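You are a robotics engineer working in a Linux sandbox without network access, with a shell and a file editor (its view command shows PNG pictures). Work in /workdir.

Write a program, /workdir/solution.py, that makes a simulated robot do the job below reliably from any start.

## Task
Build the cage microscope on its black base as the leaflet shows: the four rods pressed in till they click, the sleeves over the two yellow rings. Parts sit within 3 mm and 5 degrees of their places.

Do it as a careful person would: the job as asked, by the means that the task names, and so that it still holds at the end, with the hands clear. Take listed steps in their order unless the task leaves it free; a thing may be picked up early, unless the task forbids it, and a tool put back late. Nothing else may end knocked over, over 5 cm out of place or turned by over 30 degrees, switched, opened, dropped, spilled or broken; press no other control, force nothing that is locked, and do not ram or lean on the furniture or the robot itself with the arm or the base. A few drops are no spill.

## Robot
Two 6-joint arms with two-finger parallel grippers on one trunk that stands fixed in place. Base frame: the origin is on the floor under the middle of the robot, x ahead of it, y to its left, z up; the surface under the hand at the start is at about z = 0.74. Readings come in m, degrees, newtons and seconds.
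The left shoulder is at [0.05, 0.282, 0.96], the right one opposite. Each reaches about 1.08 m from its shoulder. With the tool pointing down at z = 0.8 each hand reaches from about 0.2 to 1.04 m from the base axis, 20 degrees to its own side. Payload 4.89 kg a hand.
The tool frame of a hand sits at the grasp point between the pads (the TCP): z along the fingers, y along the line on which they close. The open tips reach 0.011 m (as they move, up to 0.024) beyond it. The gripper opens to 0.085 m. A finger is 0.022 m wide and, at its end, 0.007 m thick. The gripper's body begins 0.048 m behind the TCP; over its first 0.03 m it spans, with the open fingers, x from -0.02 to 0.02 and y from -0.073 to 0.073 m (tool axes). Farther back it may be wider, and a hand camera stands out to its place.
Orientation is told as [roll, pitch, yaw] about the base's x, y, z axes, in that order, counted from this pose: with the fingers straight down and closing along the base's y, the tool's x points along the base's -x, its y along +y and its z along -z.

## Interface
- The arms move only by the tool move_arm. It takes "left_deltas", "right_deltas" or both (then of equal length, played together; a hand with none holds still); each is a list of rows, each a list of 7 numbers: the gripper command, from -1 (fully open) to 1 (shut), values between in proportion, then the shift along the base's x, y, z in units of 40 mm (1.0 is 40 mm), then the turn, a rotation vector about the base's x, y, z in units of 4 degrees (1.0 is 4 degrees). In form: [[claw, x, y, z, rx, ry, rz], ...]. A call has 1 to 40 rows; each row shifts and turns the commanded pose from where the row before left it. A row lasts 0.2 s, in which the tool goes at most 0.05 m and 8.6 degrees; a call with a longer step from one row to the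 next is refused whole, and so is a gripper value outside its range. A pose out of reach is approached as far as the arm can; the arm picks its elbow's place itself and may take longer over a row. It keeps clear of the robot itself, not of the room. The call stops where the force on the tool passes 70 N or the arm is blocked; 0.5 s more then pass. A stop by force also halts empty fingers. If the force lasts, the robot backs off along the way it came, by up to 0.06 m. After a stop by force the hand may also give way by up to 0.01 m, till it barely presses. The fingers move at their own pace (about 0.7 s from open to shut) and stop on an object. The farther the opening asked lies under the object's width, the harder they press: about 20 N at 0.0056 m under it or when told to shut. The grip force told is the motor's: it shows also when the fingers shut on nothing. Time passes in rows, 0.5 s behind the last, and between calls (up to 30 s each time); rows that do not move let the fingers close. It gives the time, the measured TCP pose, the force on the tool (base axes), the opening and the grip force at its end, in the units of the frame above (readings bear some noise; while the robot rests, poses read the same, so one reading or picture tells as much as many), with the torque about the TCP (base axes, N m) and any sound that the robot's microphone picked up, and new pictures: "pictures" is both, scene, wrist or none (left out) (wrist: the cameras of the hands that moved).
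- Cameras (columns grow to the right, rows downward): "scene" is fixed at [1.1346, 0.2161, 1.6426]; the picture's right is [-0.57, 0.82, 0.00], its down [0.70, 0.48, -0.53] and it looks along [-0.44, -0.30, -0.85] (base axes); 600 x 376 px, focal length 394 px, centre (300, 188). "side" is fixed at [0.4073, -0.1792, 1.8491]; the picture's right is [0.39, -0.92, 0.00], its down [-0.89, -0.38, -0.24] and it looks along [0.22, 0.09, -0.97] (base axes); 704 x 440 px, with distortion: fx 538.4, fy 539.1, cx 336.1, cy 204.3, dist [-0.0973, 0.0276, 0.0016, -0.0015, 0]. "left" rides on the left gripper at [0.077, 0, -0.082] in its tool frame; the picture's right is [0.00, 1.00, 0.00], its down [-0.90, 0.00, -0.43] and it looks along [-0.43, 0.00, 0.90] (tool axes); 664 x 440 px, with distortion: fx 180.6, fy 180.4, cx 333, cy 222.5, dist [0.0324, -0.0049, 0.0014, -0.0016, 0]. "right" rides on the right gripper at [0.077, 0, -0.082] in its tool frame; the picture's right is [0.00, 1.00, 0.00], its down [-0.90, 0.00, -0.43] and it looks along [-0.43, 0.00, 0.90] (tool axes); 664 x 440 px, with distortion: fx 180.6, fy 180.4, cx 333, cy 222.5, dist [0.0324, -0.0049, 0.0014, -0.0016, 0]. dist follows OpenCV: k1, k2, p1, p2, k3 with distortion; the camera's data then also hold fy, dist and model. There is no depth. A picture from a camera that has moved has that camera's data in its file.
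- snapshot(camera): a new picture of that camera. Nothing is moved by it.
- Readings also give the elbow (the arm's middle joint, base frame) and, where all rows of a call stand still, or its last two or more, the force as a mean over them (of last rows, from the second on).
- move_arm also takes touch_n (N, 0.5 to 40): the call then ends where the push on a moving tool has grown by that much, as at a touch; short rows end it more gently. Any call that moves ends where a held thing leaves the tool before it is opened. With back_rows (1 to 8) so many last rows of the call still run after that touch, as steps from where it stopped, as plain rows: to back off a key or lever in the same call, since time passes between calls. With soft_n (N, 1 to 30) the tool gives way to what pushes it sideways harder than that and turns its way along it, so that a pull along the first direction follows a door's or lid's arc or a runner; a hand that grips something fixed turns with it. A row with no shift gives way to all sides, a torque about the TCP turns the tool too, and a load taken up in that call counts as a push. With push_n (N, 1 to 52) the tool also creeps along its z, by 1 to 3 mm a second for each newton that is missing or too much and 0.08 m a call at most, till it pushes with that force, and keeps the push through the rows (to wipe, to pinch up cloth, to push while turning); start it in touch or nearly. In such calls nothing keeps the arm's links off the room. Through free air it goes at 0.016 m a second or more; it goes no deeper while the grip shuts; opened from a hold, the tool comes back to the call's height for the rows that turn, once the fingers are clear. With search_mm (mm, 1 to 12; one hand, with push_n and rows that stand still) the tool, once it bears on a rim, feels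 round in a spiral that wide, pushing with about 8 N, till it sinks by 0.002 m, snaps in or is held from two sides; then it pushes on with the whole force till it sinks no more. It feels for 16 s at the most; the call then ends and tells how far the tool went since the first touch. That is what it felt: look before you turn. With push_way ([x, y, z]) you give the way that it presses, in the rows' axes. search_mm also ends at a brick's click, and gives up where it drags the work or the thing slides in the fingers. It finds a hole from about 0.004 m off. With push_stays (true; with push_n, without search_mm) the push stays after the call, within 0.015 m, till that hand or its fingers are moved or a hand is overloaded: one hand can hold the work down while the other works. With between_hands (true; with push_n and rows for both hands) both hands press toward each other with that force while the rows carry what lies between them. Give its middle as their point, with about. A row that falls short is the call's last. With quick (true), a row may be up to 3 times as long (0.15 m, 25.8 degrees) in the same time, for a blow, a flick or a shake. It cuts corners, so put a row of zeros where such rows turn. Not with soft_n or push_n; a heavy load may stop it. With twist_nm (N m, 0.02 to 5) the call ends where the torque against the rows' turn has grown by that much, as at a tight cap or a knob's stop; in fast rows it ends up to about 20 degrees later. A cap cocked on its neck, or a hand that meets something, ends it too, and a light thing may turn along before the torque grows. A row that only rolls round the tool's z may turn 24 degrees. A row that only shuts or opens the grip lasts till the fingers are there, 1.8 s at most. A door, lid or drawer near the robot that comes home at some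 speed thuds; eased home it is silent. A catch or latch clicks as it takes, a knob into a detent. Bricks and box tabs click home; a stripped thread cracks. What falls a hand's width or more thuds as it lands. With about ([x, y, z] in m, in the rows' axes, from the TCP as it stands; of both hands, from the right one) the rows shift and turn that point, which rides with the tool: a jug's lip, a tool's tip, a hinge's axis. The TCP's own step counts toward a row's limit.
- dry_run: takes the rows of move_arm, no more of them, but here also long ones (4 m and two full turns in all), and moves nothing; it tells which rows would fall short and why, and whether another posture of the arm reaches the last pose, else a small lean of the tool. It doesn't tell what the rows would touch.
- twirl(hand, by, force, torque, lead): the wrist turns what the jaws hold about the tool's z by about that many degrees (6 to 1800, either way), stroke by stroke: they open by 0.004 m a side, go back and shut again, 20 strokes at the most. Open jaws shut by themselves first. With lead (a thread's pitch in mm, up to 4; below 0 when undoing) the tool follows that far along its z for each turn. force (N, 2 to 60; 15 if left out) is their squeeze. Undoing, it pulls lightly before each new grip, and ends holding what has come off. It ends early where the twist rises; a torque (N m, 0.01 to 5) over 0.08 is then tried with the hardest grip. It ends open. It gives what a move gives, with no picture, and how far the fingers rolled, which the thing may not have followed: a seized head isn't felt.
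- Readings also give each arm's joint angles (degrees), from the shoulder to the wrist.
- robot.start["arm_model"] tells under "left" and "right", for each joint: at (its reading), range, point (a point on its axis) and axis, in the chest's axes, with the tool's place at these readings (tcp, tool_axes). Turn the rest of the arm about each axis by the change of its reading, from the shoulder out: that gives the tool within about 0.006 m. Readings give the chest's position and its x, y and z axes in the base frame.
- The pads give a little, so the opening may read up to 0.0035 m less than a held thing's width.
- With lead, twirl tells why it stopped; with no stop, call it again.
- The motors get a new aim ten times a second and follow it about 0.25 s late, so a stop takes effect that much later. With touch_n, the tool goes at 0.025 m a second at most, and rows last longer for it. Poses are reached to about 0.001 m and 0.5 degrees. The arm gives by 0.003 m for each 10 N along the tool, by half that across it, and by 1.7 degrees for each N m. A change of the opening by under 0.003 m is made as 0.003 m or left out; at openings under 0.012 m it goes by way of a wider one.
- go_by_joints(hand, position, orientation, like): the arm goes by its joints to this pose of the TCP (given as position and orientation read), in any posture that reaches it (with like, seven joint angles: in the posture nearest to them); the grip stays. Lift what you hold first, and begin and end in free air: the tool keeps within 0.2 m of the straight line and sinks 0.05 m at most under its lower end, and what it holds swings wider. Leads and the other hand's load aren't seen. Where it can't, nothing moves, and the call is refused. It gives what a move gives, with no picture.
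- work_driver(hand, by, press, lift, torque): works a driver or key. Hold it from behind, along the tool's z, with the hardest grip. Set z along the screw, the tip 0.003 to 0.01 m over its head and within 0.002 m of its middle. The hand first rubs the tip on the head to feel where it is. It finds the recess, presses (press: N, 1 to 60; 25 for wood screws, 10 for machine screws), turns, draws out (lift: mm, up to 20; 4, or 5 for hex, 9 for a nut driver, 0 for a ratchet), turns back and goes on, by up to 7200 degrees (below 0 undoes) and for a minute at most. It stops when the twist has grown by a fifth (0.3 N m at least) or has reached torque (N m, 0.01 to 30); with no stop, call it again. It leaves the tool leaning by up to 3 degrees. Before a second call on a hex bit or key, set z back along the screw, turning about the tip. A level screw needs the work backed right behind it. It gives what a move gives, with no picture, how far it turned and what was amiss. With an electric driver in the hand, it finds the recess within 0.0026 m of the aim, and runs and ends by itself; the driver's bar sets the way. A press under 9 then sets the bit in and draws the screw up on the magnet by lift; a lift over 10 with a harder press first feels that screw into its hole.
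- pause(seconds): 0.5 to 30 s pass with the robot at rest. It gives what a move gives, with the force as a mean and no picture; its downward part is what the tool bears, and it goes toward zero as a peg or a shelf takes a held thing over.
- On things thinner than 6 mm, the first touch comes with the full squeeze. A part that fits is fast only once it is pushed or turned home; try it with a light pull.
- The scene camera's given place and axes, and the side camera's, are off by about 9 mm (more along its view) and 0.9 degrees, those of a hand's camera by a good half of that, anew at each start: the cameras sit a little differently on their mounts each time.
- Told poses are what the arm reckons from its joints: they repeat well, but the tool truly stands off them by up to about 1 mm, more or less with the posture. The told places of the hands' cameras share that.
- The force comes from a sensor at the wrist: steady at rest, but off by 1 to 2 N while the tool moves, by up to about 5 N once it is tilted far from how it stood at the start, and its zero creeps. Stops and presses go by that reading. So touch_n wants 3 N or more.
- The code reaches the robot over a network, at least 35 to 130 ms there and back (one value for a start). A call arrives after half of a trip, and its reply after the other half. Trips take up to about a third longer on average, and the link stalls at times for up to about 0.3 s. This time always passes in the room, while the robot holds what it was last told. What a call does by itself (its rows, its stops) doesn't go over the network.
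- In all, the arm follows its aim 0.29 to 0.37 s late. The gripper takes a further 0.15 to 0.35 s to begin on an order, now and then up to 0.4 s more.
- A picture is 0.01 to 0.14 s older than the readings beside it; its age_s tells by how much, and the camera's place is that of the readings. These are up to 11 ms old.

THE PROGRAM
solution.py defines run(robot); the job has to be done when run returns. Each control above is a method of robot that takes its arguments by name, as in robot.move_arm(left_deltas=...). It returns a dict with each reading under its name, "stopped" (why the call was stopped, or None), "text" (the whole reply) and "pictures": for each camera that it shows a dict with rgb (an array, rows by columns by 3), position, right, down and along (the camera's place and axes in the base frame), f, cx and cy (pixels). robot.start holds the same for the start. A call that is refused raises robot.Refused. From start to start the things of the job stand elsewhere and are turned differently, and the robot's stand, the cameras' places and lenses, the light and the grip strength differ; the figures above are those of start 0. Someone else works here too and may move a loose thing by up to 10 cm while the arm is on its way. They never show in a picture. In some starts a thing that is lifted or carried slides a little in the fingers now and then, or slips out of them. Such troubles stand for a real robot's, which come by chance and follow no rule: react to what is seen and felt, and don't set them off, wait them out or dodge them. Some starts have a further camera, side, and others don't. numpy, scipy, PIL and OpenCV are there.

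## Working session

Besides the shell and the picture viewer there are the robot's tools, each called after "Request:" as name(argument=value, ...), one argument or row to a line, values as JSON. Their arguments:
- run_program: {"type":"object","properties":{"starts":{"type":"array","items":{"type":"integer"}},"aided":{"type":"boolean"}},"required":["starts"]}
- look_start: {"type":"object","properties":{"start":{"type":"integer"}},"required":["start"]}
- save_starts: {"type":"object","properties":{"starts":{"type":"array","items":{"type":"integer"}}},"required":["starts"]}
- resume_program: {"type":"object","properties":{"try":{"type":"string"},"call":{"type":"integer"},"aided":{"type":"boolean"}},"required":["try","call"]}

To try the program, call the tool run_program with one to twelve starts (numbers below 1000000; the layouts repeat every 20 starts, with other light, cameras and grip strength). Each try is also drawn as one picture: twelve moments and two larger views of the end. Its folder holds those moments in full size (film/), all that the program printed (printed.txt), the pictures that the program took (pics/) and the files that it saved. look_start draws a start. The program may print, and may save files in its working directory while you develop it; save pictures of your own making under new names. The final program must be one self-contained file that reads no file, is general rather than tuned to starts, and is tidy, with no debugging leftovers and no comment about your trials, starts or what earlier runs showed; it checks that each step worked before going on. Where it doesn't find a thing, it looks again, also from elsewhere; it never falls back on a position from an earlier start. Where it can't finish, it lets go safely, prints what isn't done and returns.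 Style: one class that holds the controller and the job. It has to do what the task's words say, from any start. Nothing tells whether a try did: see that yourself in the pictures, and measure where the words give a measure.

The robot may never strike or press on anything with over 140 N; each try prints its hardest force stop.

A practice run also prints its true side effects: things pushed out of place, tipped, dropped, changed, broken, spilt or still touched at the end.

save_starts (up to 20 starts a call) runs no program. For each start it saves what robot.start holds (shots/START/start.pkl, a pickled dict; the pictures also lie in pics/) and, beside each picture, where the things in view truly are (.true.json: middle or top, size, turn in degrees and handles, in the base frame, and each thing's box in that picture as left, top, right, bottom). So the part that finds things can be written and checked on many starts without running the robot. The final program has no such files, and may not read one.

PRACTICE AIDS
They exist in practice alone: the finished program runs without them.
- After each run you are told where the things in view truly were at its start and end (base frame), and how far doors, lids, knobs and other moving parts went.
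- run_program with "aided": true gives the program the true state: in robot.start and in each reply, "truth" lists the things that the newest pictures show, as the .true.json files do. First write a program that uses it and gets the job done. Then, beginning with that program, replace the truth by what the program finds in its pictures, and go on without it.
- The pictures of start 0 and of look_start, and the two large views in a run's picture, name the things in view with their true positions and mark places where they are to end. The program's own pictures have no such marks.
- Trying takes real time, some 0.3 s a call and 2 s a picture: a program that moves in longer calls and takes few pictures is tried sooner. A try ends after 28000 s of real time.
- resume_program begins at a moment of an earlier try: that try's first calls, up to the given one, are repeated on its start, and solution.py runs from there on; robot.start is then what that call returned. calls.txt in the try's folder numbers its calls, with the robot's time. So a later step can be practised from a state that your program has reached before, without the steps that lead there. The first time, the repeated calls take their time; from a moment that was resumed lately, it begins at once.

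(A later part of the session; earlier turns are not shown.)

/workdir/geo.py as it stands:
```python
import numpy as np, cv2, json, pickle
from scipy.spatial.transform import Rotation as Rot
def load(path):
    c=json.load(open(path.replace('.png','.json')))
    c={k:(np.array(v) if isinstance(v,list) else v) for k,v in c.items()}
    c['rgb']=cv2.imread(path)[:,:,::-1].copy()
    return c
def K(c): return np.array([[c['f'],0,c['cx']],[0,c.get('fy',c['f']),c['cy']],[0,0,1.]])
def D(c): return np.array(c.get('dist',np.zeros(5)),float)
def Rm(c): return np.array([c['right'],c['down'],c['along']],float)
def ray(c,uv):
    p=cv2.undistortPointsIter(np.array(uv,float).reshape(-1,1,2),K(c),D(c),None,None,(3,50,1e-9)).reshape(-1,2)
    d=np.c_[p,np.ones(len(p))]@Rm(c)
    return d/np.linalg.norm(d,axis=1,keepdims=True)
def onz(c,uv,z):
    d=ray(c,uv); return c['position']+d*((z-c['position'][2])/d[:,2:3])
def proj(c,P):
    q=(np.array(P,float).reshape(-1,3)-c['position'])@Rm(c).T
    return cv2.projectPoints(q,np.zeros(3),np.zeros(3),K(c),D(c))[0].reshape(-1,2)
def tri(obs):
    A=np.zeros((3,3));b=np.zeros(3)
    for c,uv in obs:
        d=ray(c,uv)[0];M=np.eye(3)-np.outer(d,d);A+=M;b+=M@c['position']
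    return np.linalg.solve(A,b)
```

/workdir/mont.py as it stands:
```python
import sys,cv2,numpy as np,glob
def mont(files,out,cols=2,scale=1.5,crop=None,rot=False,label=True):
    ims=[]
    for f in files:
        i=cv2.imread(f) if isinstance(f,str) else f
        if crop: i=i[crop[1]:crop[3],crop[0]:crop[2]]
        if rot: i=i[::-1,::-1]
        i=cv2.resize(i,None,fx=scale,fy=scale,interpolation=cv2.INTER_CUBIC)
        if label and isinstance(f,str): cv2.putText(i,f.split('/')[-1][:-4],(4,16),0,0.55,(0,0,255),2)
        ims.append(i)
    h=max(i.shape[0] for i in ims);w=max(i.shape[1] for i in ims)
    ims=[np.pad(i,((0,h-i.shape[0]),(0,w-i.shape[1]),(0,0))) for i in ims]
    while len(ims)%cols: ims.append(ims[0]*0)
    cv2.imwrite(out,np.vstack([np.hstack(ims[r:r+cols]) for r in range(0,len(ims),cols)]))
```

View /workdir/v/a.png

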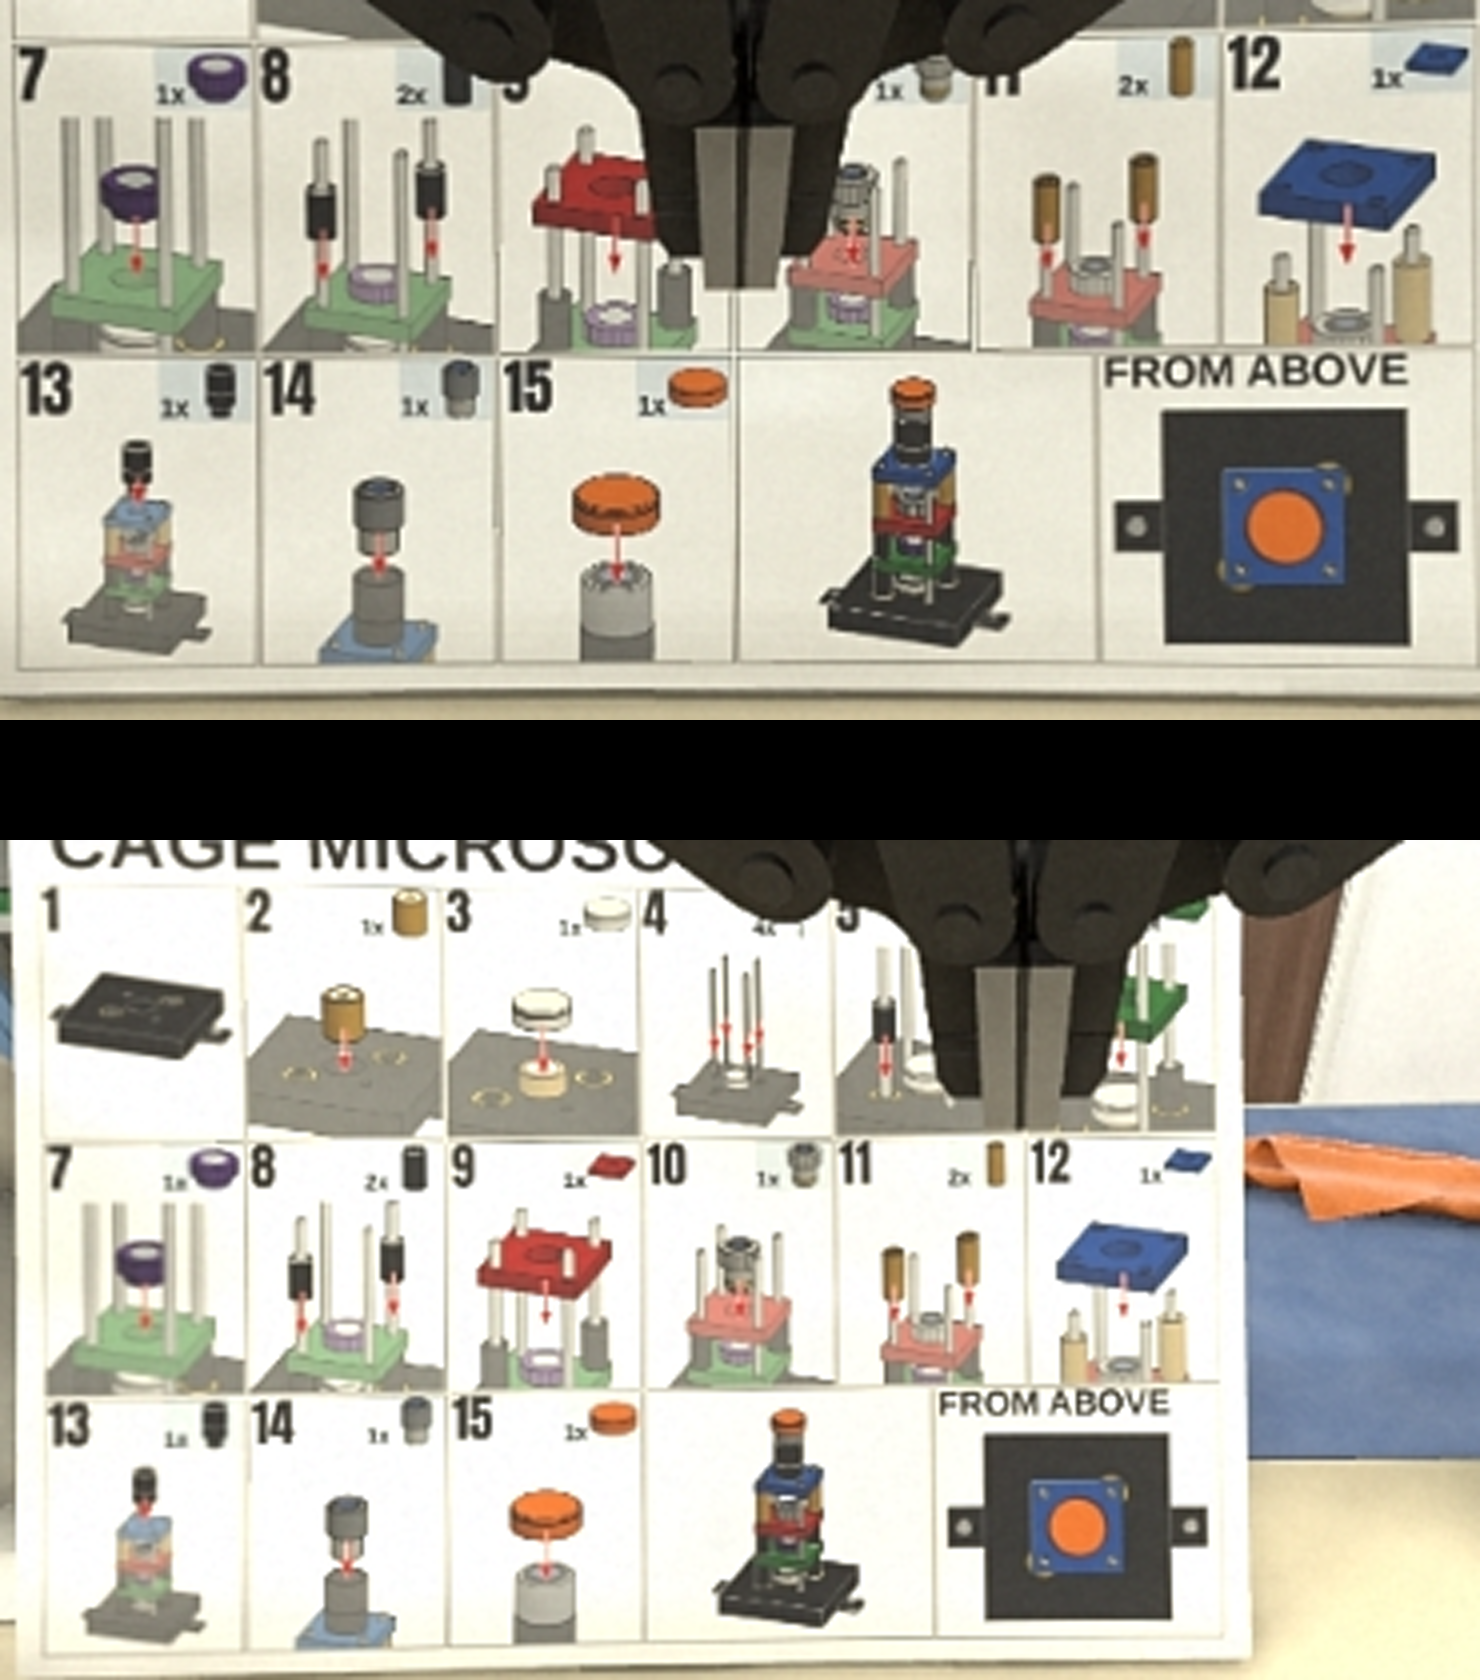

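```bash
cd /workdir; cat > xp.py <<'EOF'
import numpy as np, os, sys, time, pickle
from scipy.spatial.transform import Rotation as Rot
np.set_printoptions(precision=4,suppress=True,linewidth=200)
R0=np.diag([-1.,1,-1])
def RR(o): return Rot.from_euler('xyz',o,degrees=True).as_matrix()@R0
class X:
    def __init__(s,robot):
        s.r=robot; s.st=robot.start; s.g={h:1-2*min(1,robot.start[h+'_finger_gap']/0.085) if robot.start[h+'_grip_force']<5 else 1 for h in('left','right')}; s.n=0
    def pose(s,h): return np.array(s.st[h+'_position']),RR(s.st[h+'_orientation'])
    def rep(s,h,tag=''):
        r=s.st; s.n+=1
        extra=[l for l in r['text'].split('\n') if not l.startswith(('left_','right_','chest','time_s','left joints','right joints'))]
        print(s.n,tag,f"t={r['time_s']}",h,r[h+'_position'],r[h+'_orientation'],'F',r.get(h+'_mean force',r[h+'_ft_force']),'T',r[h+'_wrist_torque'],'gap',r[h+'_finger_gap'],'grip',r[h+'_grip_force'],r['stopped'],extra)
    def rows(s,h,rows,pics='none',tag='',**kw):
        s.st=s.r.move_arm(**{h+'_deltas':[list(map(float,x)) for x in rows]},pictures=pics,**kw); s.rep(h,tag)
        return s.st
    def go(s,h,p,o,g=None,pics='none',v=0.035,still=2,tag='',**kw):
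        if g is not None: s.g[h]=g
        g=s.g[h]
        p0,Rc=s.pose(h); R=RR(o) if np.ndim(o)==1 else o
        d=np.array(p)-p0; rv=Rot.from_matrix(R@Rc.T).as_rotvec(degrees=True)
        n=int(max(1,np.ceil(np.linalg.norm(d)/v),np.ceil(np.linalg.norm(rv)/7)))
        return s.rows(h,[[g,*(d/n/0.04),*(rv/n/4)]]*n+[[g,0,0,0,0,0,0]]*still,pics,tag,**kw)
    def by(s,h,d,g=None,pics='none',v=0.035,still=2,tag='',**kw):
        if g is not None: s.g[h]=g
        g=s.g[h]; d=np.array(d,float)
        n=int(max(1,np.ceil(np.linalg.norm(d)/v)))
        return s.rows(h,[[g,*(d/n/0.04),0,0,0]]*n+[[g,0,0,0,0,0,0]]*still,pics,tag,**kw)
    def grip(s,h,g,pics='none',tag=''):
        s.g[h]=g
        return s.rows(h,[[g,0,0,0,0,0,0]]*3,pics,tag)
    def snap(s,c):
        r=s.r.snapshot(camera=c); return r
    def look(s,h,target,dist,o,g=None,pics='wrist',tag='',up=0.0):
        R=RR(o); al=R@np.array([-0.43-0.9*up,0,0.9027-0.43*up]); al/=np.linalg.norm(al)
        p=np.array(target)-al*dist-R@np.array([0.077,0,-0.082])
        return s.go(h,p,o,g,pics,tag=tag)
def G(gap): return 1-2*gap/0.085
EOF
cat > solution.py <<'EOF'
import sys; sys.path.insert(0,'/workdir')
from xp import *
def run(robot):
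    x=X(robot)
    B=np.array([0.776,-0.118,0.76])
    x.go('left',[0.55,0.40,1.05],[0,0,0])
    for h in ('right','left'):
        x.go(h,[0.72,-0.118,1.0],[0,0,0])
        for o,d in (([0,0,0],0.16),([0,0,45],0.16),([0,0,90],0.16),([0,0,-45],0.16),([0,0,-90],0.16),([0,20,0],0.15),([0,-20,0],0.17),([20,0,0],0.17),([-20,0,0],0.17),([0,0,0],0.24)):
            x.look(h,B,d,o,up=-0.1)
        if h=='right':
            r=x.snap('right'); print(r.keys(), r['pictures']['right']['position'], r['pictures']['right']['along'],r.get('right_position'))
            r=x.snap('right'); print(r['pictures']['right']['position'], r['pictures']['right']['along'])
            x.go(h,[0.55,-0.4,1.05],[0,0,0])
    # rods
    for o,d in (([0,0,0],0.22),([0,0,-90],0.22),([0,0,-45],0.22),([0,0,60],0.22)):
        x.look('left',[0.754,0.18,0.83],d,o,up=-0.2)
    # look at the right gripper with the left camera
    x.go('left',[0.55,0.15,1.05],[0,0,0])
    x.go('left',[0.55,0.10,1.02],[0,-65,-90])
    x.go('right',[0.55,-0.03,1.02],[0,0,0],g=G(0.027))
    x.snap('left')
    x.go('right',[0.55,-0.01,1.02],[0,0,90],g=G(0.027))
    x.snap('left')
    x.go('right',[0.55,-0.01,1.02],[0,0,90],g=G(0.054))
    x.snap('left')
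    x.go('right',[0.55,-0.01,1.02],[0,0,45],g=G(0.054))
    x.snap('left')
    x.go('right',[0.55,-0.03,1.02],[0,0,-90],g=G(0.027))
    x.snap('left')
EOF
```

```text
(no output)
```

Request:
run_program(
  starts=[0],
)

```text
start 0: the program ran to its end; ended at 103 s after 42 calls; force stops 0; side effects: none; picture: runs/003_start0/film.png
truly, at the start (base frame, m): lamp puck middle [0.804, -0.368, 0.753], turned 24.0 degrees; opal diffuser middle [0.731, -0.004, 0.745], turned 6.0 degrees; short cage sleeve middle [0.841, -0.233, 0.752], turned 119.0 degrees; short cage sleeve middle [0.644, 0.25, 0.752], turned -80.0 degrees; green cage plate middle [0.822, 0.097, 0.745], turned -43.0 degrees; short cage sleeve middle [0.846, -0.2, 0.752], turned 170.0 degrees; short cage sleeve middle [0.884, -0.021, 0.752], turned 52.0 degrees; red cage plate middle [0.659, 0.079, 0.745], turned 147.0 degrees; long cage sleeve middle [0.68, 0.233, 0.757], turned 70.0 degrees; long cage sleeve middle [0.582, -0.152, 0.757], turned 22.0 degrees; blue cage plate middle [0.845, 0.252, 0.745], turned -26.0 degrees; specimen cell middle [0.659, -0.469, 0.747], turned 109.0 degrees; cage objective middle [0.564, -0.095, 0.756], turned -129.0 degrees; draw tube middle [0.715, -0.478, 0.755], turned 174.0 degrees; cage eyepiece middle [0.658, -0.194, 0.76], turned 101.0 degrees; eyepiece cover middle [0.835, -0.025, 0.746], turned -154.0 degrees
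truly, at the end (base frame, m): lamp puck middle [0.804, -0.368, 0.753], turned 24.0 degrees; opal diffuser middle [0.731, -0.004, 0.745], turned 6.0 degrees; short cage sleeve middle [0.841, -0.233, 0.752], turned 119.0 degrees; short cage sleeve middle [0.644, 0.25, 0.752], turned -80.0 degrees; green cage plate middle [0.822, 0.097, 0.745], turned -43.0 degrees; short cage sleeve middle [0.846, -0.2, 0.752], turned 170.0 degrees; short cage sleeve middle [0.884, -0.021, 0.752], turned 52.0 degrees; red cage plate middle [0.659, 0.079, 0.745], turned 147.0 degrees; long cage sleeve middle [0.68, 0.233, 0.757], turned 70.0 degrees; long cage sleeve middle [0.582, -0.152, 0.757], turned 22.0 degrees; blue cage plate middle [0.845, 0.252, 0.745], turned -26.0 degrees; specimen cell middle [0.659, -0.469, 0.747], turned 109.0 degrees; cage objective middle [0.564, -0.095, 0.756], turned -129.0 degrees; draw tube middle [0.715, -0.478, 0.755], turned 174.0 degrees; cage eyepiece middle [0.658, -0.194, 0.76], turned 101.0 degrees; eyepiece cover middle [0.835, -0.025, 0.746], turned -154.0 degrees
] [-0.1, 0.2, -89.9] F [-0.19, 0.16, -0.07] T [-0.02, -0.03, 0.01] gap 0.0851 grip 0.1 None []
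20  t=56.3 left [0.779, -0.1374, 0.8259] [-1.3, 1.7, -80.4] F [0.2, -0.3, 0.5] T [0.05, 0.01, 0.03] gap 0.0851 grip 0.0 None ['left hand out of reach, approached as far as the arm can: row 2 (row 2: joint 3 at its end (1 is at the shoulder); short by 0.003 m and 3.0 degrees)']
21  t=59.9 left [0.7679, -0.1181, 0.8402] [-0.3, -20.0, 0.1] F [-0.1, -1.04, -0.49] T [0.13, -0.1, 0.0] gap 0.0851 grip 0.0 None []
22  t=61.5 left [0.7844, -0.1341, 0.8359] [12.6, -8.1, -1.2] F [-0.4, -0.2, -0.1] T [0.05, -0.04, 0.0] gap 0.0851 grip 0.1 None ['left hand out of reach, approached as far as the arm can: row 4 (row 4: joint 3 at its end (1 is at the shoulder); short by 0.008 m and 5.0 degrees)']
23  t=63.6 left [0.7958, -0.0911, 0.8336] [-20.2, 0.4, 0.2] F [-0.44, -0.78, 0.61] T [0.03, -0.04, 0.02] gap 0.0851 grip 0.0 None []
24  t=65.3 left [0.772, -0.1184, 0.9037] [-0.1, 0.0, -0.4] F [-0.49, 0.79, 0.19] T [-0.08, -0.03, 0.02] gap 0.0851 grip 0.0 None []
25  t=68.2 left [0.7769, 0.1811, 0.9615] [0.0, 0.1, 0.1] F [-0.65, 0.44, 0.06] T [0.02, -0.09, 0.0] gap 0.0851 grip 0.0 None []
26  t=72.0 left [0.7539, 0.1563, 0.961] [0.2, -0.2, -89.8] F [-0.04, 0.14, -0.1] T [-0.01, -0.03, 0.02] gap 0.0851 grip 0.0 None []
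27  t=74.5 left [0.7694, 0.1641, 0.9612] [0.1, -0.2, -45.2] F [-0.8, -0.19, 0.0] T [-0.01, -0.16, -0.01] gap 0.0851 grip 0.0 None []
28  t=78.8 left [0.7668, 0.1989, 0.9614] [-0.2, 0.0, 60.1] F [-0.12, -0.44, -0.17] T [0.1, -0.03, 0.02] gap 0.0851 grip 0.1 None []
29  t=81.8 left [0.55, 0.1497, 1.0491] [0.3, 0.2, -0.1] F [-0.71, 0.12, -0.01] T [-0.02, -0.06, 0.02] gap 0.0851 grip 0.1 None []
30  t=86.1 left [0.5498, 0.1012, 1.0205] [0.3, -65.1, -90.2] F [-0.1, -0.84, 0.98] T [0.14, 0.03, -0.03] gap 0.0851 grip 0.0 None []
31  t=89.4 right [0.5498, -0.0299, 1.0202] [0.1, 0.3, 0.0] F [-0.41, 0.56, 0.82] T [-0.01, -0.05, -0.02] gap 0.0273 grip 0.0 None []
32  t=93.2 right [0.5496, -0.0107, 1.0202] [0.2, 0.0, 89.9] F [-0.99, -0.22, 0.38] T [0.09, -0.18, 0.0] gap 0.0273 grip 0.0 None []
33  t=94.7 right [0.5503, -0.0102, 1.0205] [-0.2, -0.3, 89.9] F [-0.87, -0.2, 0.73] T [0.05, -0.14, 0.0] gap 0.0539 grip 0.1 None []
34  t=97.3 right [0.5504, -0.0102, 1.0196] [0.0, 0.0, 45.3] F [-0.64, 0.41, 0.81] T [-0.05, -0.1, 0.0] gap 0.0543 grip 0.1 None []
35  t=102.5 right [0.5508, -0.03, 1.0195] [-0.1, 0.1, -90.0] F [-0.93, 0.13, 0.81] T [0.0, -0.14, 0.01] gap 0.0273 grip 0.0 None []
```

```bash
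cd /workdir; head -22 runs/003_start0/printed.txt | cut -c1-330; ls runs/003_start0/pics/*.png | xargs -n1 basename | tr '\n' ' '; python3 -c "
from mont import *
f=sorted(glob.glob('runs/003_start0/pics/*left.png'))
mont(f[-5:],'v/b.png',2,1.6,(60,0,604,330),rot=True)
"
```

```text
1  t=2.1 left [0.55, 0.4006, 1.0505] [0.0, 0.0, -0.1] F [-0.47, 0.44, -0.02] T [0.01, -0.05, 0.04] gap 0.0851 grip 0.1 None []
2  t=4.5 right [0.72, -0.118, 1.0] [0.0, 0.0, 0.0] F [-0.26, 0.07, 1.09] T [0.07, -0.12, 0.0] gap 0.0851 grip 0.1 None []
3  t=6.8 right [0.7983, -0.1186, 0.8281] [0.0, 0.0, 0.0] F [-0.21, -0.14, 0.78] T [0.0, -0.13, 0.01] gap 0.0851 grip 0.0 None []
4  t=9.3 right [0.7917, -0.1013, 0.8292] [0.0, 0.0, 45.0] F [-0.18, -0.68, 0.6] T [0.16, -0.01, 0.01] gap 0.0851 grip 0.1 None []
5  t=11.8 right [0.7766, -0.0954, 0.8283] [0.1, 0.0, 90.1] F [-0.29, -0.29, 1.54] T [0.06, -0.03, -0.01] gap 0.0851 grip 0.1 None []
6  t=17.0 right [0.7929, -0.1339, 0.8284] [0.0, 0.0, -45.1] F [-0.84, 0.37, 1.26] T [-0.03, -0.13, 0.0] gap 0.0851 grip 0.0 None []
7  t=19.5 right [0.7757, -0.1398, 0.828] [0.0, 0.0, -89.9] F [-0.59, -0.22, 0.72] T [0.04, -0.09, 0.01] gap 0.0851 grip 0.1 None []
8  t=23.4 right [0.8205, -0.1177, 0.8077] [-0.2, 20.1, 0.1] F [-0.94, -1.34, -0.19] T [0.17, -0.1, -0.05] gap 0.0851 grip 0.0 None []
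9  t=25.8 right [0.768, -0.1174, 0.8396] [0.0, -20.1, 0.0] F [-0.05, -0.3, 1.68] T [0.06, 0.09, 0.01] gap 0.0851 grip 0.1 None []
10  t=27.9 right [0.7951, -0.1454, 0.8337] [20.1, 0.0, -0.1] F [-1.06, 0.75, 1.04] T [-0.16, -0.1, -0.05] gap 0.0851 grip 0.1 None []
11  t=30.2 right [0.7962, -0.0917, 0.8329] [-20.0, 0.2, 0.0] F [0.01, -1.5, 1.02] T [0.21, -0.07, -0.02] gap 0.0851 grip 0.1 None []
12  t=32.0 right [0.7713, -0.1179, 0.904] [0.0, -0.1, 0.0] F [-0.46, 0.13, 1.02] T [0.04, -0.01, 0.01] gap 0.0851 grip 0.0 None []
dict_keys(['stopped', 'text', 'taken', 'pictures']) [ 0.6946 -0.1175  0.9858] [ 0.4328  0.0006 -0.9016] None
[ 0.6946 -0.1175  0.9857] [ 0.4326  0.0005 -0.9016]
13  t=35.7 right [0.5508, -0.4, 1.0502] [0.0, -0.1, 0.0] F [-1.08, -0.42, 1.28] T [0.03, -0.1, -0.01] gap 0.0851 grip 0.1 None []
14  t=40.0 left [0.7192, -0.1175, 0.9987] [0.0, 0.0, -0.1] F [-0.49, 0.04, 0.35] T [0.01, -0.06, 0.02] gap 0.0851 grip 0.1 None []
15  t=42.4 left [0.799, -0.1185, 0.8282] [0.0, 0.0, 0.4] F [-0.07, -0.17, -0.02] T [-0.01, -0.02, 0.04] gap 0.0851 grip 0.1 None []
16  t=44.9 left [0.7922, -0.1016, 0.8294] [0.1, 0.0, 45.0] F [-0.16, -0.26, -0.02] T [0.07, -0.09, 0.02] gap 0.0851 grip 0.0 None []
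17  t=47.4 left [0.7764, -0.0957, 0.8286] [0.2, 0.0, 90.0] F [0.33, -0.31, -0.04] T [0.06, 0.05, 0.02] gap 0.0851 grip 0.0 None []
18  t=52.6 left [0.7919, -0.1333, 0.8289] [-0.2, 0.0, -45.2] F [-0.17, 0.42, 0.15] T [-0.07, -0.03, 0.04] gap 0.0851 grip 0.1 None []
19  t=55.1 left [0.7759, -0.1414, 0.8284] [-0.1, 0.2, -89.9] F [-0.19, 0.16, -0.07] T [-0.02, -0.03, 0.01] gap 0.0851 grip 0.1 None []
20  t=56.3 left [0.779, -0.1374, 0.8259] [-1.3, 1.7, -80.4] F [0.2, -0.3, 0.5] T [0.05, 0.01, 0.03] gap 0.0851 grip 0.0 None ['left hand out of reach, approached as far as the arm can: row 2 (row 2: joint 3 at its end (1 is at the shoulder); short by 0.003 m and 3.0 degrees)']
000_left.png 000_right.png 000_scene.png 000_side.png 003_right.png 005_right.png 006_right.png 008_right.png 010_right.png 011_right.png 013_right.png 014_right.png 015_right.png 017_right.png 018_right.png 019_right.png 023_left.png 025_left.png 026_left.png 028_left.png 030_left.png 031_left.png 032_left.png 034_left.png 035_left.png 036_left.png 038_left.png 039_left.png 041_left.png 042_left.png 048_left.png 051_left.png 053_left.png 055_left.png 058_left.png 
```

View /workdir/v/b.png

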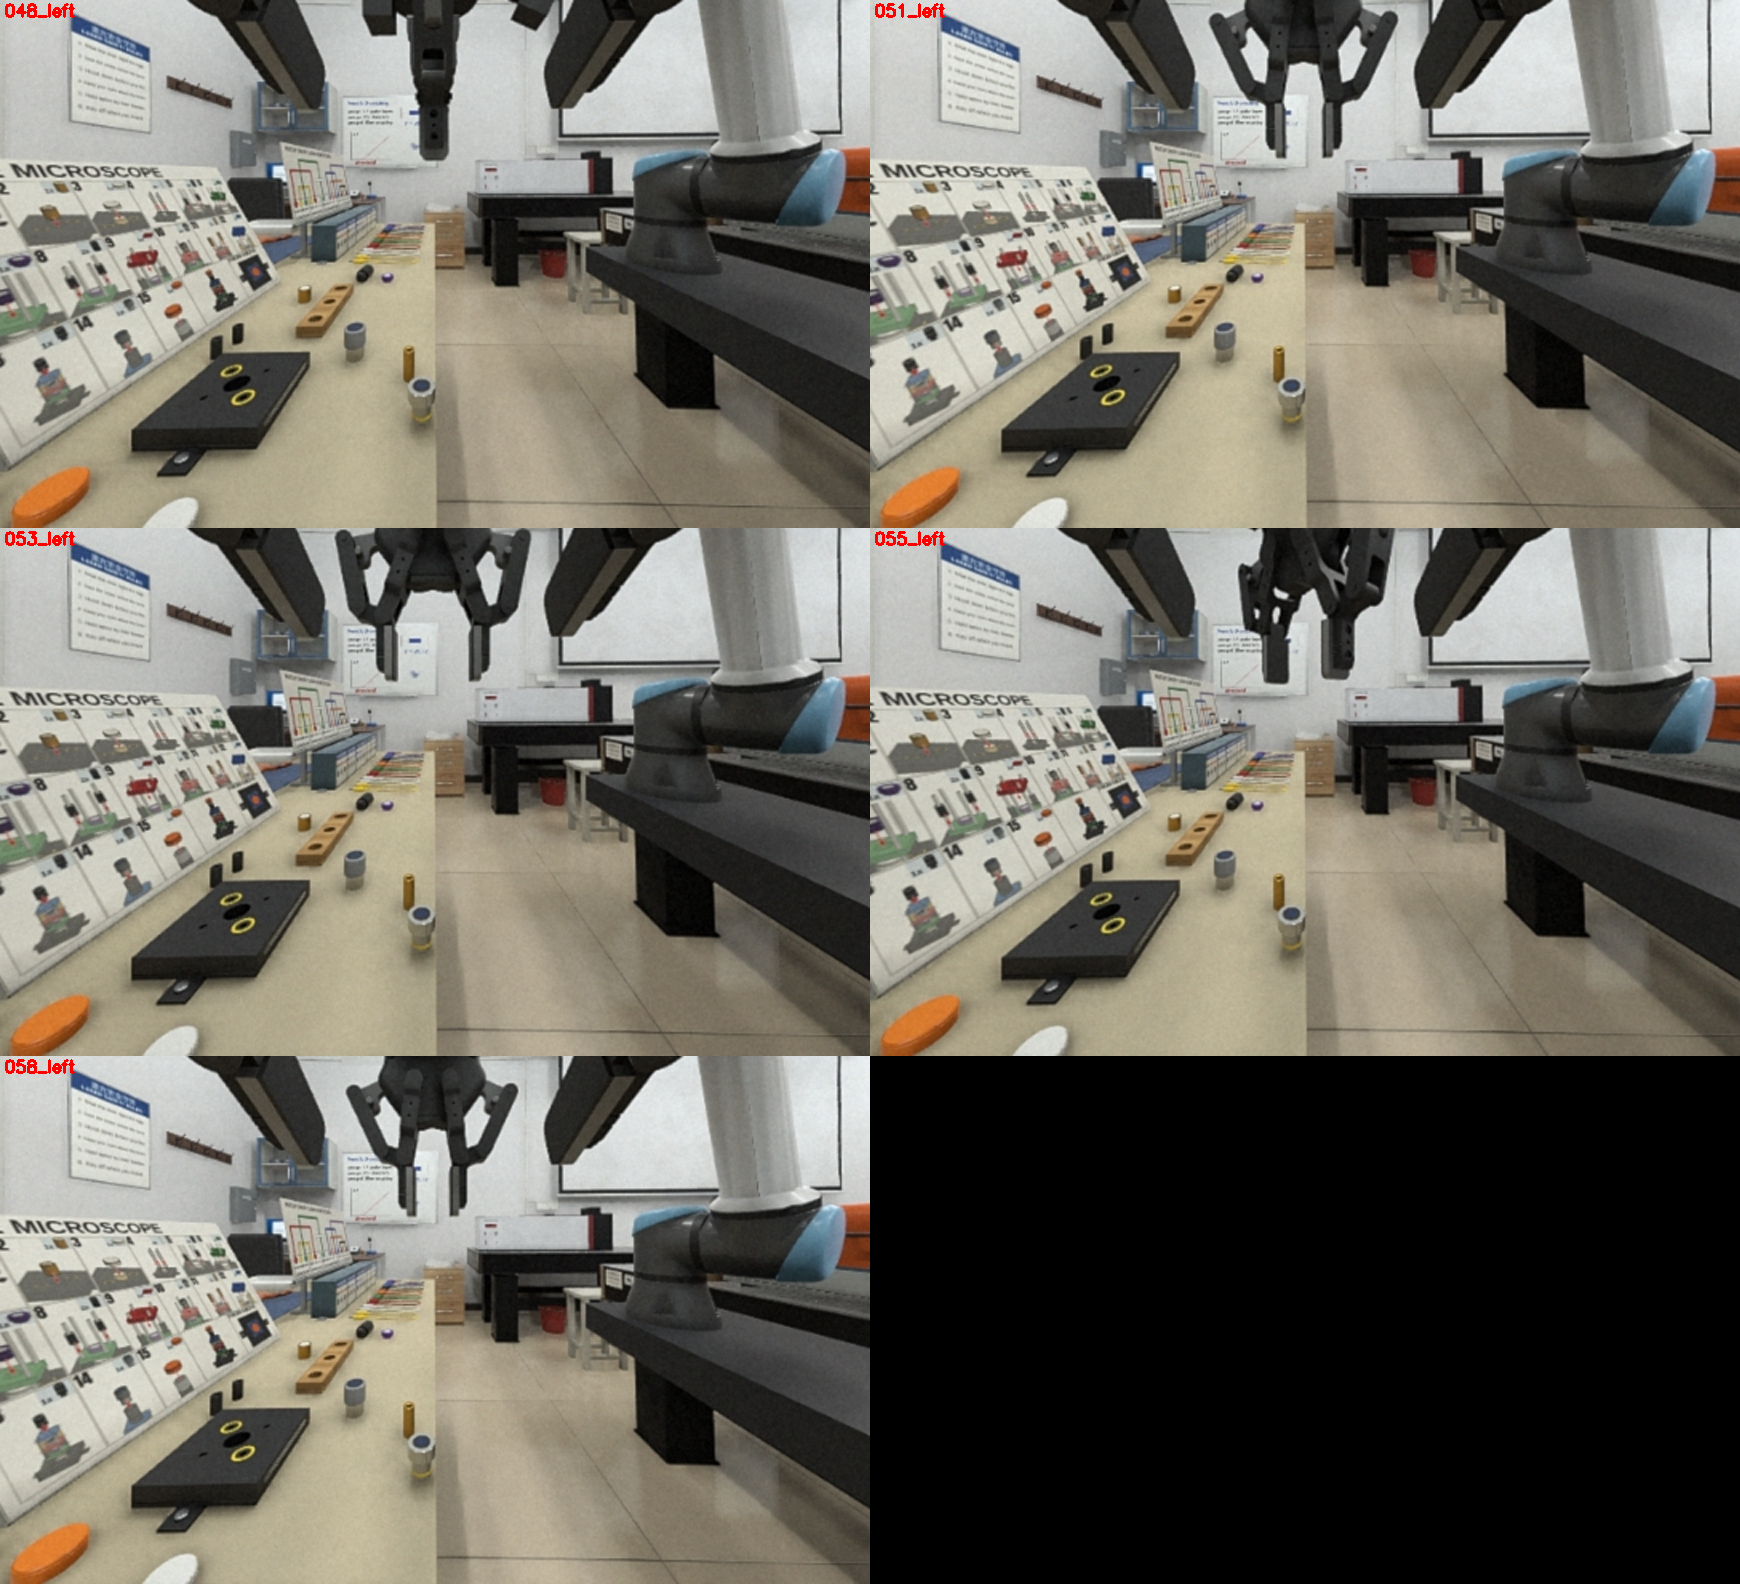

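```bash
cd /workdir; python3 -c "
from mont import *
from geo import *
from xp import RR
# rectify the gripper views on the plane through the tool axis
def rect(f,o,ax,x0=-0.08,x1=0.08,z0=0.03,z1=-0.10,s=4000):
    c=load(f); u=np.arange(x0,x1,1/s); w=np.arange(z1,z0,1/s)
    U,W=np.meshgrid(u,w)
    P=np.array(o)+U[...,None]*np.array(ax)+W[...,None]*np.array([0,0,-1.])
    uv=proj(c,P.reshape(-1,3)).reshape(*U.shape,2).astype(np.float32)
    im=cv2.remap(c['rgb'][:,:,::-1],uv[...,0],uv[...,1],cv2.INTER_CUBIC)
    im=(255*(im/255.)**0.55).astype(np.uint8)
    for k in range(0,im.shape[1],40): im[:,k]=im[:,k]*0.6+np.array([0,0,100])
    for k in range(0,im.shape[0],40): im[k]=im[k]*0.6+np.array([0,0,100])
    return im
d='runs/003_start0/pics/'
ims=[rect(d+'048_left.png',[0.5498,-0.0299+0.025,1.0202],[1,0,0]),rect(d+'051_left.png',[0.5496,-0.0107+0.011,1.0202],[1,0,0]),rect(d+'053_left.png',[0.5496,-0.0107+0.011,1.0202],[1,0,0]),rect(d+'055_left.png',[0.5496,-0.0107,1.0202],[1,0,0])]
mont(ims,'v/a.png',2,1.2)
"
```

```text
(no output)
```

View /workdir/v/a.png

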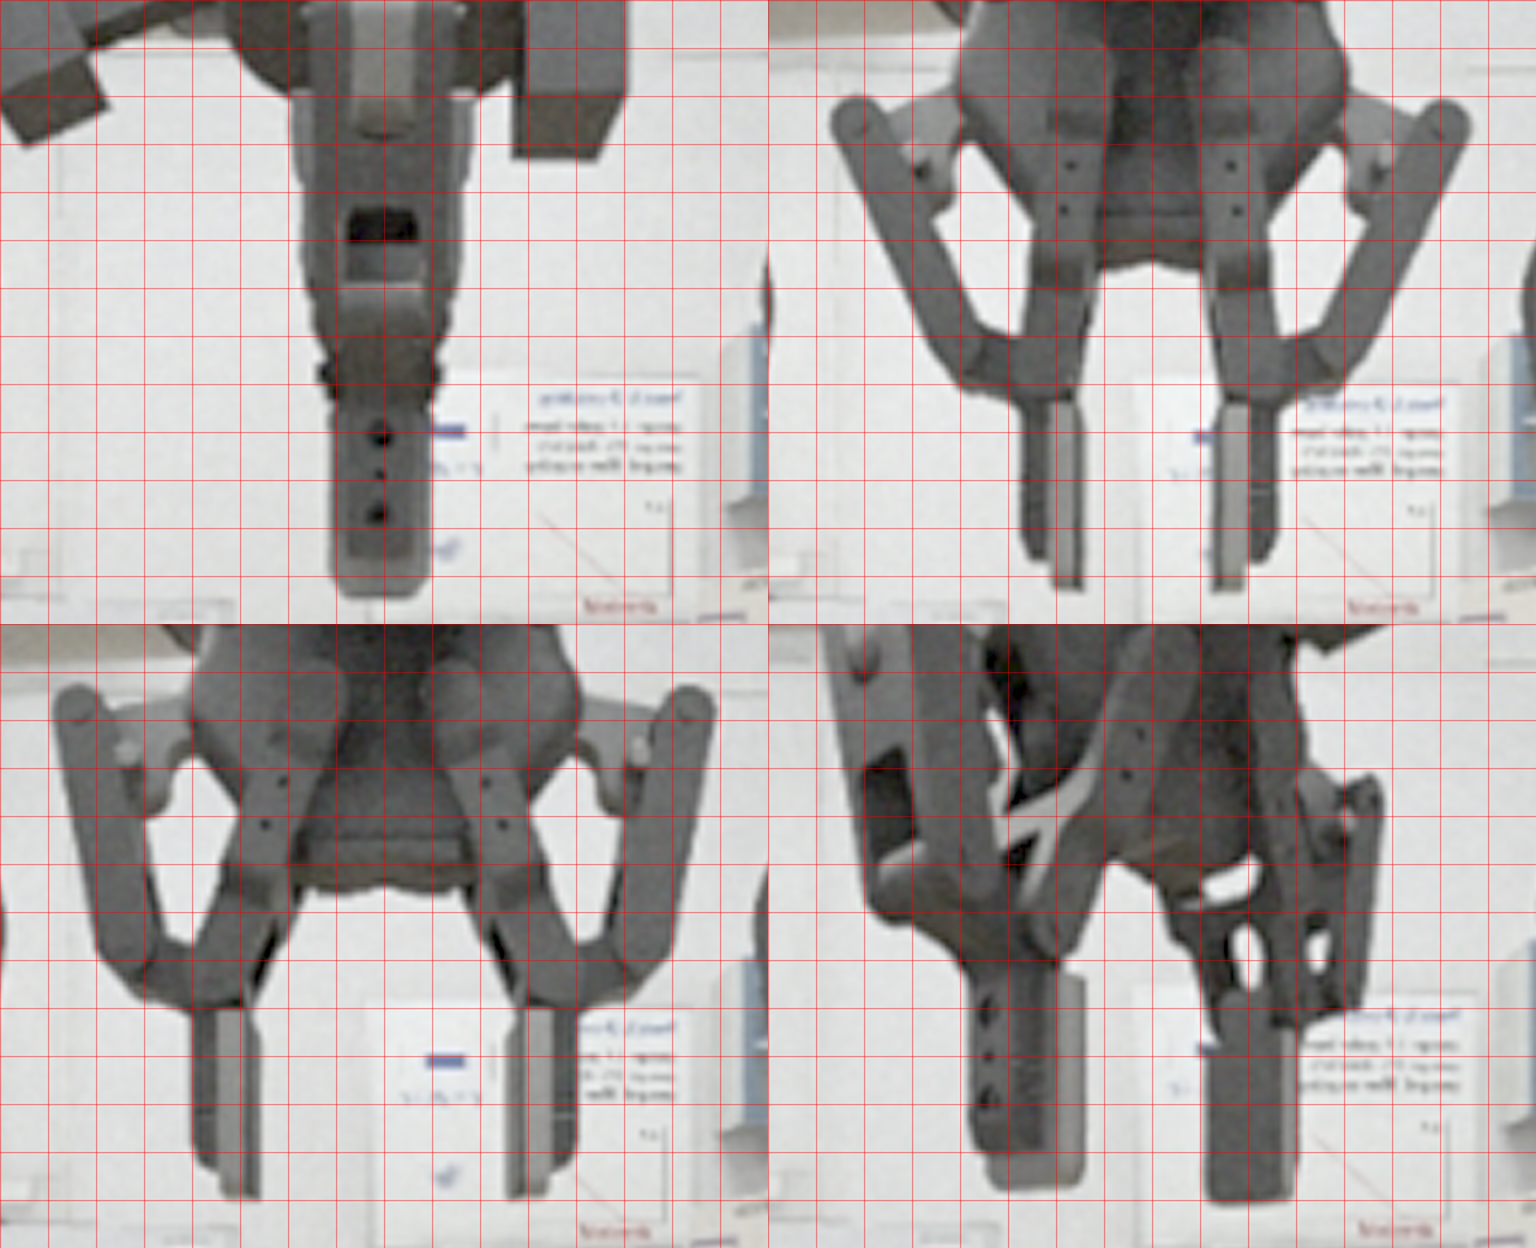

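```bash
cd /workdir; cat > cal0.py <<'EOF'
from geo import *
from scipy.optimize import least_squares
from scipy.ndimage import map_coordinates
import glob
np.set_printoptions(precision=4,suppress=True,linewidth=200)
def corr(c,x):
    c=dict(c); M=Rm(c); c['position']=c['position']+x[:3]@M
    M=Rot.from_rotvec(x[3:6]).as_matrix().T@M
    c['right'],c['down'],c['along']=M; return c
def ring_pts(c,guess):
    im=c['rgb'].astype(float); Y=np.minimum(im[...,0],im[...,1])-im[...,2]
    ctr=guess.copy()
    for it in range(4):
        a=np.linspace(0,2*np.pi,36,endpoint=False); r=np.linspace(0.003,0.0145 if it<2 else 0.012,50)
        P=ctr+np.stack([np.outer(np.cos(a),r),np.outer(np.sin(a),r),np.zeros((36,50))],-1)
        uv=proj(c,P.reshape(-1,3)); v=map_coordinates(Y,uv.T[::-1],order=1).reshape(36,50)
        w=np.clip(v-0.3*v.max(1,keepdims=True),0,None)**1
        q=(P*w[...,None]).sum(1)/w.sum(1)[:,None]
        ok=v.max(1)>40
        ctr=q[ok].mean(0)
    return proj(c,q[ok]),ok.mean()
if __name__=='__main__':
  for hand,fs in (('right',sorted(glob.glob('runs/003_start0/pics/*right.png'))[1:11]),('left',sorted(glob.glob('runs/003_start0/pics/*left.png'))[1:11])):
    cs=[load(f) for f in fs]; obs=[]
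    for c in cs:
        im=c['rgb'].astype(float); Y=np.minimum(im[...,0],im[...,1])-im[...,2]
        o=[]
        for g in ([0.796,-0.139,0.76],[0.756,-0.099,0.76]):
            g=np.array(g); best=None
            a=np.linspace(0,6.28,24)
            for dx in np.arange(-.008,.0081,.001):
              for dy in np.arange(-.008,.0081,.001):
                uv=proj(c,g+[dx,dy,0]+0.0085*np.c_[np.cos(a),np.sin(a),0*a]); sc=map_coordinates(Y,uv.T[::-1],order=1).mean()
                if best is None or sc>best[0]: best=(sc,g+[dx,dy,0])
            o.append(ring_pts(c,best[1])[0])
        obs.append(o)
    def res(x,per=False):
        out=[]
        for c,o in zip(cs,obs):
            cc=corr(c,x[:6])
            for k in range(2):
                q=onz(cc,o[k],x[10]); d=q[:,:2]-x[6+2*k:8+2*k]
                out.append(d.mean(0)*1e3 if per else (np.linalg.norm(d,axis=1)-x[11])*1e3)
        return np.concatenate(out)
    r=least_squares(res,np.r_[np.zeros(6),0.796,-0.139,0.756,-0.099,0.76,0.0085],x_scale=1e-3)
    cov=np.linalg.inv(r.jac.T@r.jac)*np.mean(r.fun**2)*18
    print(hand,'cam mm/mrad',r.x[:6]*1e3,r.x[6:],'rms',np.sqrt(np.mean(r.fun**2)),'pitch',np.linalg.norm(r.x[6:8]-r.x[8:10])/2**.5); print('sd',np.sqrt(np.diag(cov))*1e3)
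    print(res(r.x,True).reshape(-1,4))
    np.save(f'cal0_{hand}.npy',r.x[:6])
EOF
python3 cal0.py
```

```text
right cam mm/mrad [2.2455 0.7721 6.2114 4.2925 7.938  1.0162] [ 0.7846 -0.1394  0.7443 -0.0995  0.7604  0.0083] rms 0.12127195837739843 pitch 0.04002379783027741
sd [0.1943 0.2573 1.2622 1.1386 1.5227 8.0836 0.2109 0.1829 0.3122 0.2775 0.1182 0.0679]
[[ 0.0384  0.0526  0.2546 -0.0057]
 [ 0.1001  0.0836  0.1115  0.0475]
 [-0.0499  0.0959  0.019   0.0782]
 [ 0.3746 -0.0403  1.2479  0.5545]
 [ 0.5367  0.1526  1.2611  0.5953]
 [ 0.4489 -0.22    0.5353 -0.1735]
 [ 0.2606  0.0591  0.349   0.183 ]
 [ 0.2743  0.0025  0.3446  0.0035]
 [ 0.0713 -0.2004  0.2323 -0.1504]
 [ 0.2725 -0.0093  0.3312  0.0197]]
left cam mm/mrad [ 0.5716 -1.9955  7.1083 -8.6874  0.1459  7.0653] [ 0.7843 -0.1407  0.7449 -0.1009  0.7603  0.0082] rms 0.08414982311713921 pitch 0.0395853121539601
sd [0.1376 0.1614 0.8259 0.7783 1.0679 5.2637 0.1449 0.1268 0.1998 0.1733 0.1071 0.0446]
[[ 0.1672  0.0645  0.286  -0.0425]
 [ 0.1019 -0.0277  0.2507 -0.1114]
 [ 0.1408 -0.0037  0.2771 -0.0435]
 [ 0.2343 -0.0102  0.3792  0.0163]
 [ 0.2158  0.1144  0.4142  0.076 ]
 [ 0.1167 -0.0448  0.3005 -0.0696]
 [ 0.1413 -0.0771  0.181  -0.0513]
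 [ 0.4071  0.0068  0.3504  0.1302]
 [ 0.124   0.0308  0.1872  0.0273]
 [ 0.3085 -0.0251  0.2668  0.0364]]
```

```bash
cd /workdir; cat > m1.py <<'EOF'
from cal0 import *
from mont import mont
xl=np.load('cal0_left.npy');xr=np.load('cal0_right.npy')
def L(f): return corr(load(f),xl if 'left' in f else xr)
def side(c,p,z0,z1,w=0.025,s=8000,grid=0.005):
    d=np.array(p[:2])-c['position'][:2]; d/=np.linalg.norm(d); ax=np.array([d[1],-d[0],0])
    U,W=np.meshgrid(np.arange(-w,w,1/s),np.arange(z1,z0,-1/s))
    P=np.array([p[0],p[1],0])+U[...,None]*ax+W[...,None]*np.array([0,0,1.])
    uv=proj(c,P.reshape(-1,3)).reshape(*U.shape,2).astype(np.float32)
    im=cv2.remap(c['rgb'][:,:,::-1],uv[...,0],uv[...,1],cv2.INTER_CUBIC)
    g=int(grid*s)
    im[:,::g]=im[:,::g]*0.7+np.array([0,0,70]); im[::g]=im[::g]*0.7+np.array([0,0,70])
    return im
def top(c,p,z,w=0.025,s=8000,grid=0.005,h=None):
    h=h or w
    U,W=np.meshgrid(np.arange(w,-w,-1/s),np.arange(h,-h,-1/s))
    P=np.stack([p[0]+W,p[1]+U,U*0+z],-1)
    uv=proj(c,P.reshape(-1,3)).reshape(*U.shape,2).astype(np.float32)
    im=cv2.remap(c['rgb'][:,:,::-1],uv[...,0],uv[...,1],cv2.INTER_CUBIC)
    if grid:
        g=int(grid*s); im[:,::g]=im[:,::g]*0.7+np.array([0,0,70]); im[::g]=im[::g]*0.7+np.array([0,0,70])
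    return im
EOF
python3 -c "
from m1 import *
d='runs/002_start0/pics/';e='runs/003_start0/pics/'
ims=[top(L(d+'011_right.png'),[0.7645,-0.1195],0.76,0.03),top(L(d+'025_left.png'),[0.659,0.079],0.75,0.04,6000),top(L(d+'019_right.png'),[0.582,-0.152],0.775,0.01,24000,0.002),top(L(d+'005_right.png'),[0.841,-0.233],0.765,0.01,24000,0.002),
side(L(d+'021_right.png'),[0.564,-0.095],0.73,0.79,0.03),side(L(d+'019_right.png'),[0.658,-0.194],0.73,0.79,0.03),top(L(d+'017_right.png'),[0.715,-0.478],0.755,0.04,6000),side(L(d+'017_right.png'),[0.659,-0.469],0.73,0.79,0.03)]
mont(ims,'v/a.png',4,1)
ims=[top(L(e+f'0{k}_left.png'),[0.754,0.18],z,0.02,5000,0.005,0.1) for z in (0.88,0.775) for k in (38,39,41,42)]
mont(ims,'v/b.png',8,1)
"
```

```text
(no output)
```

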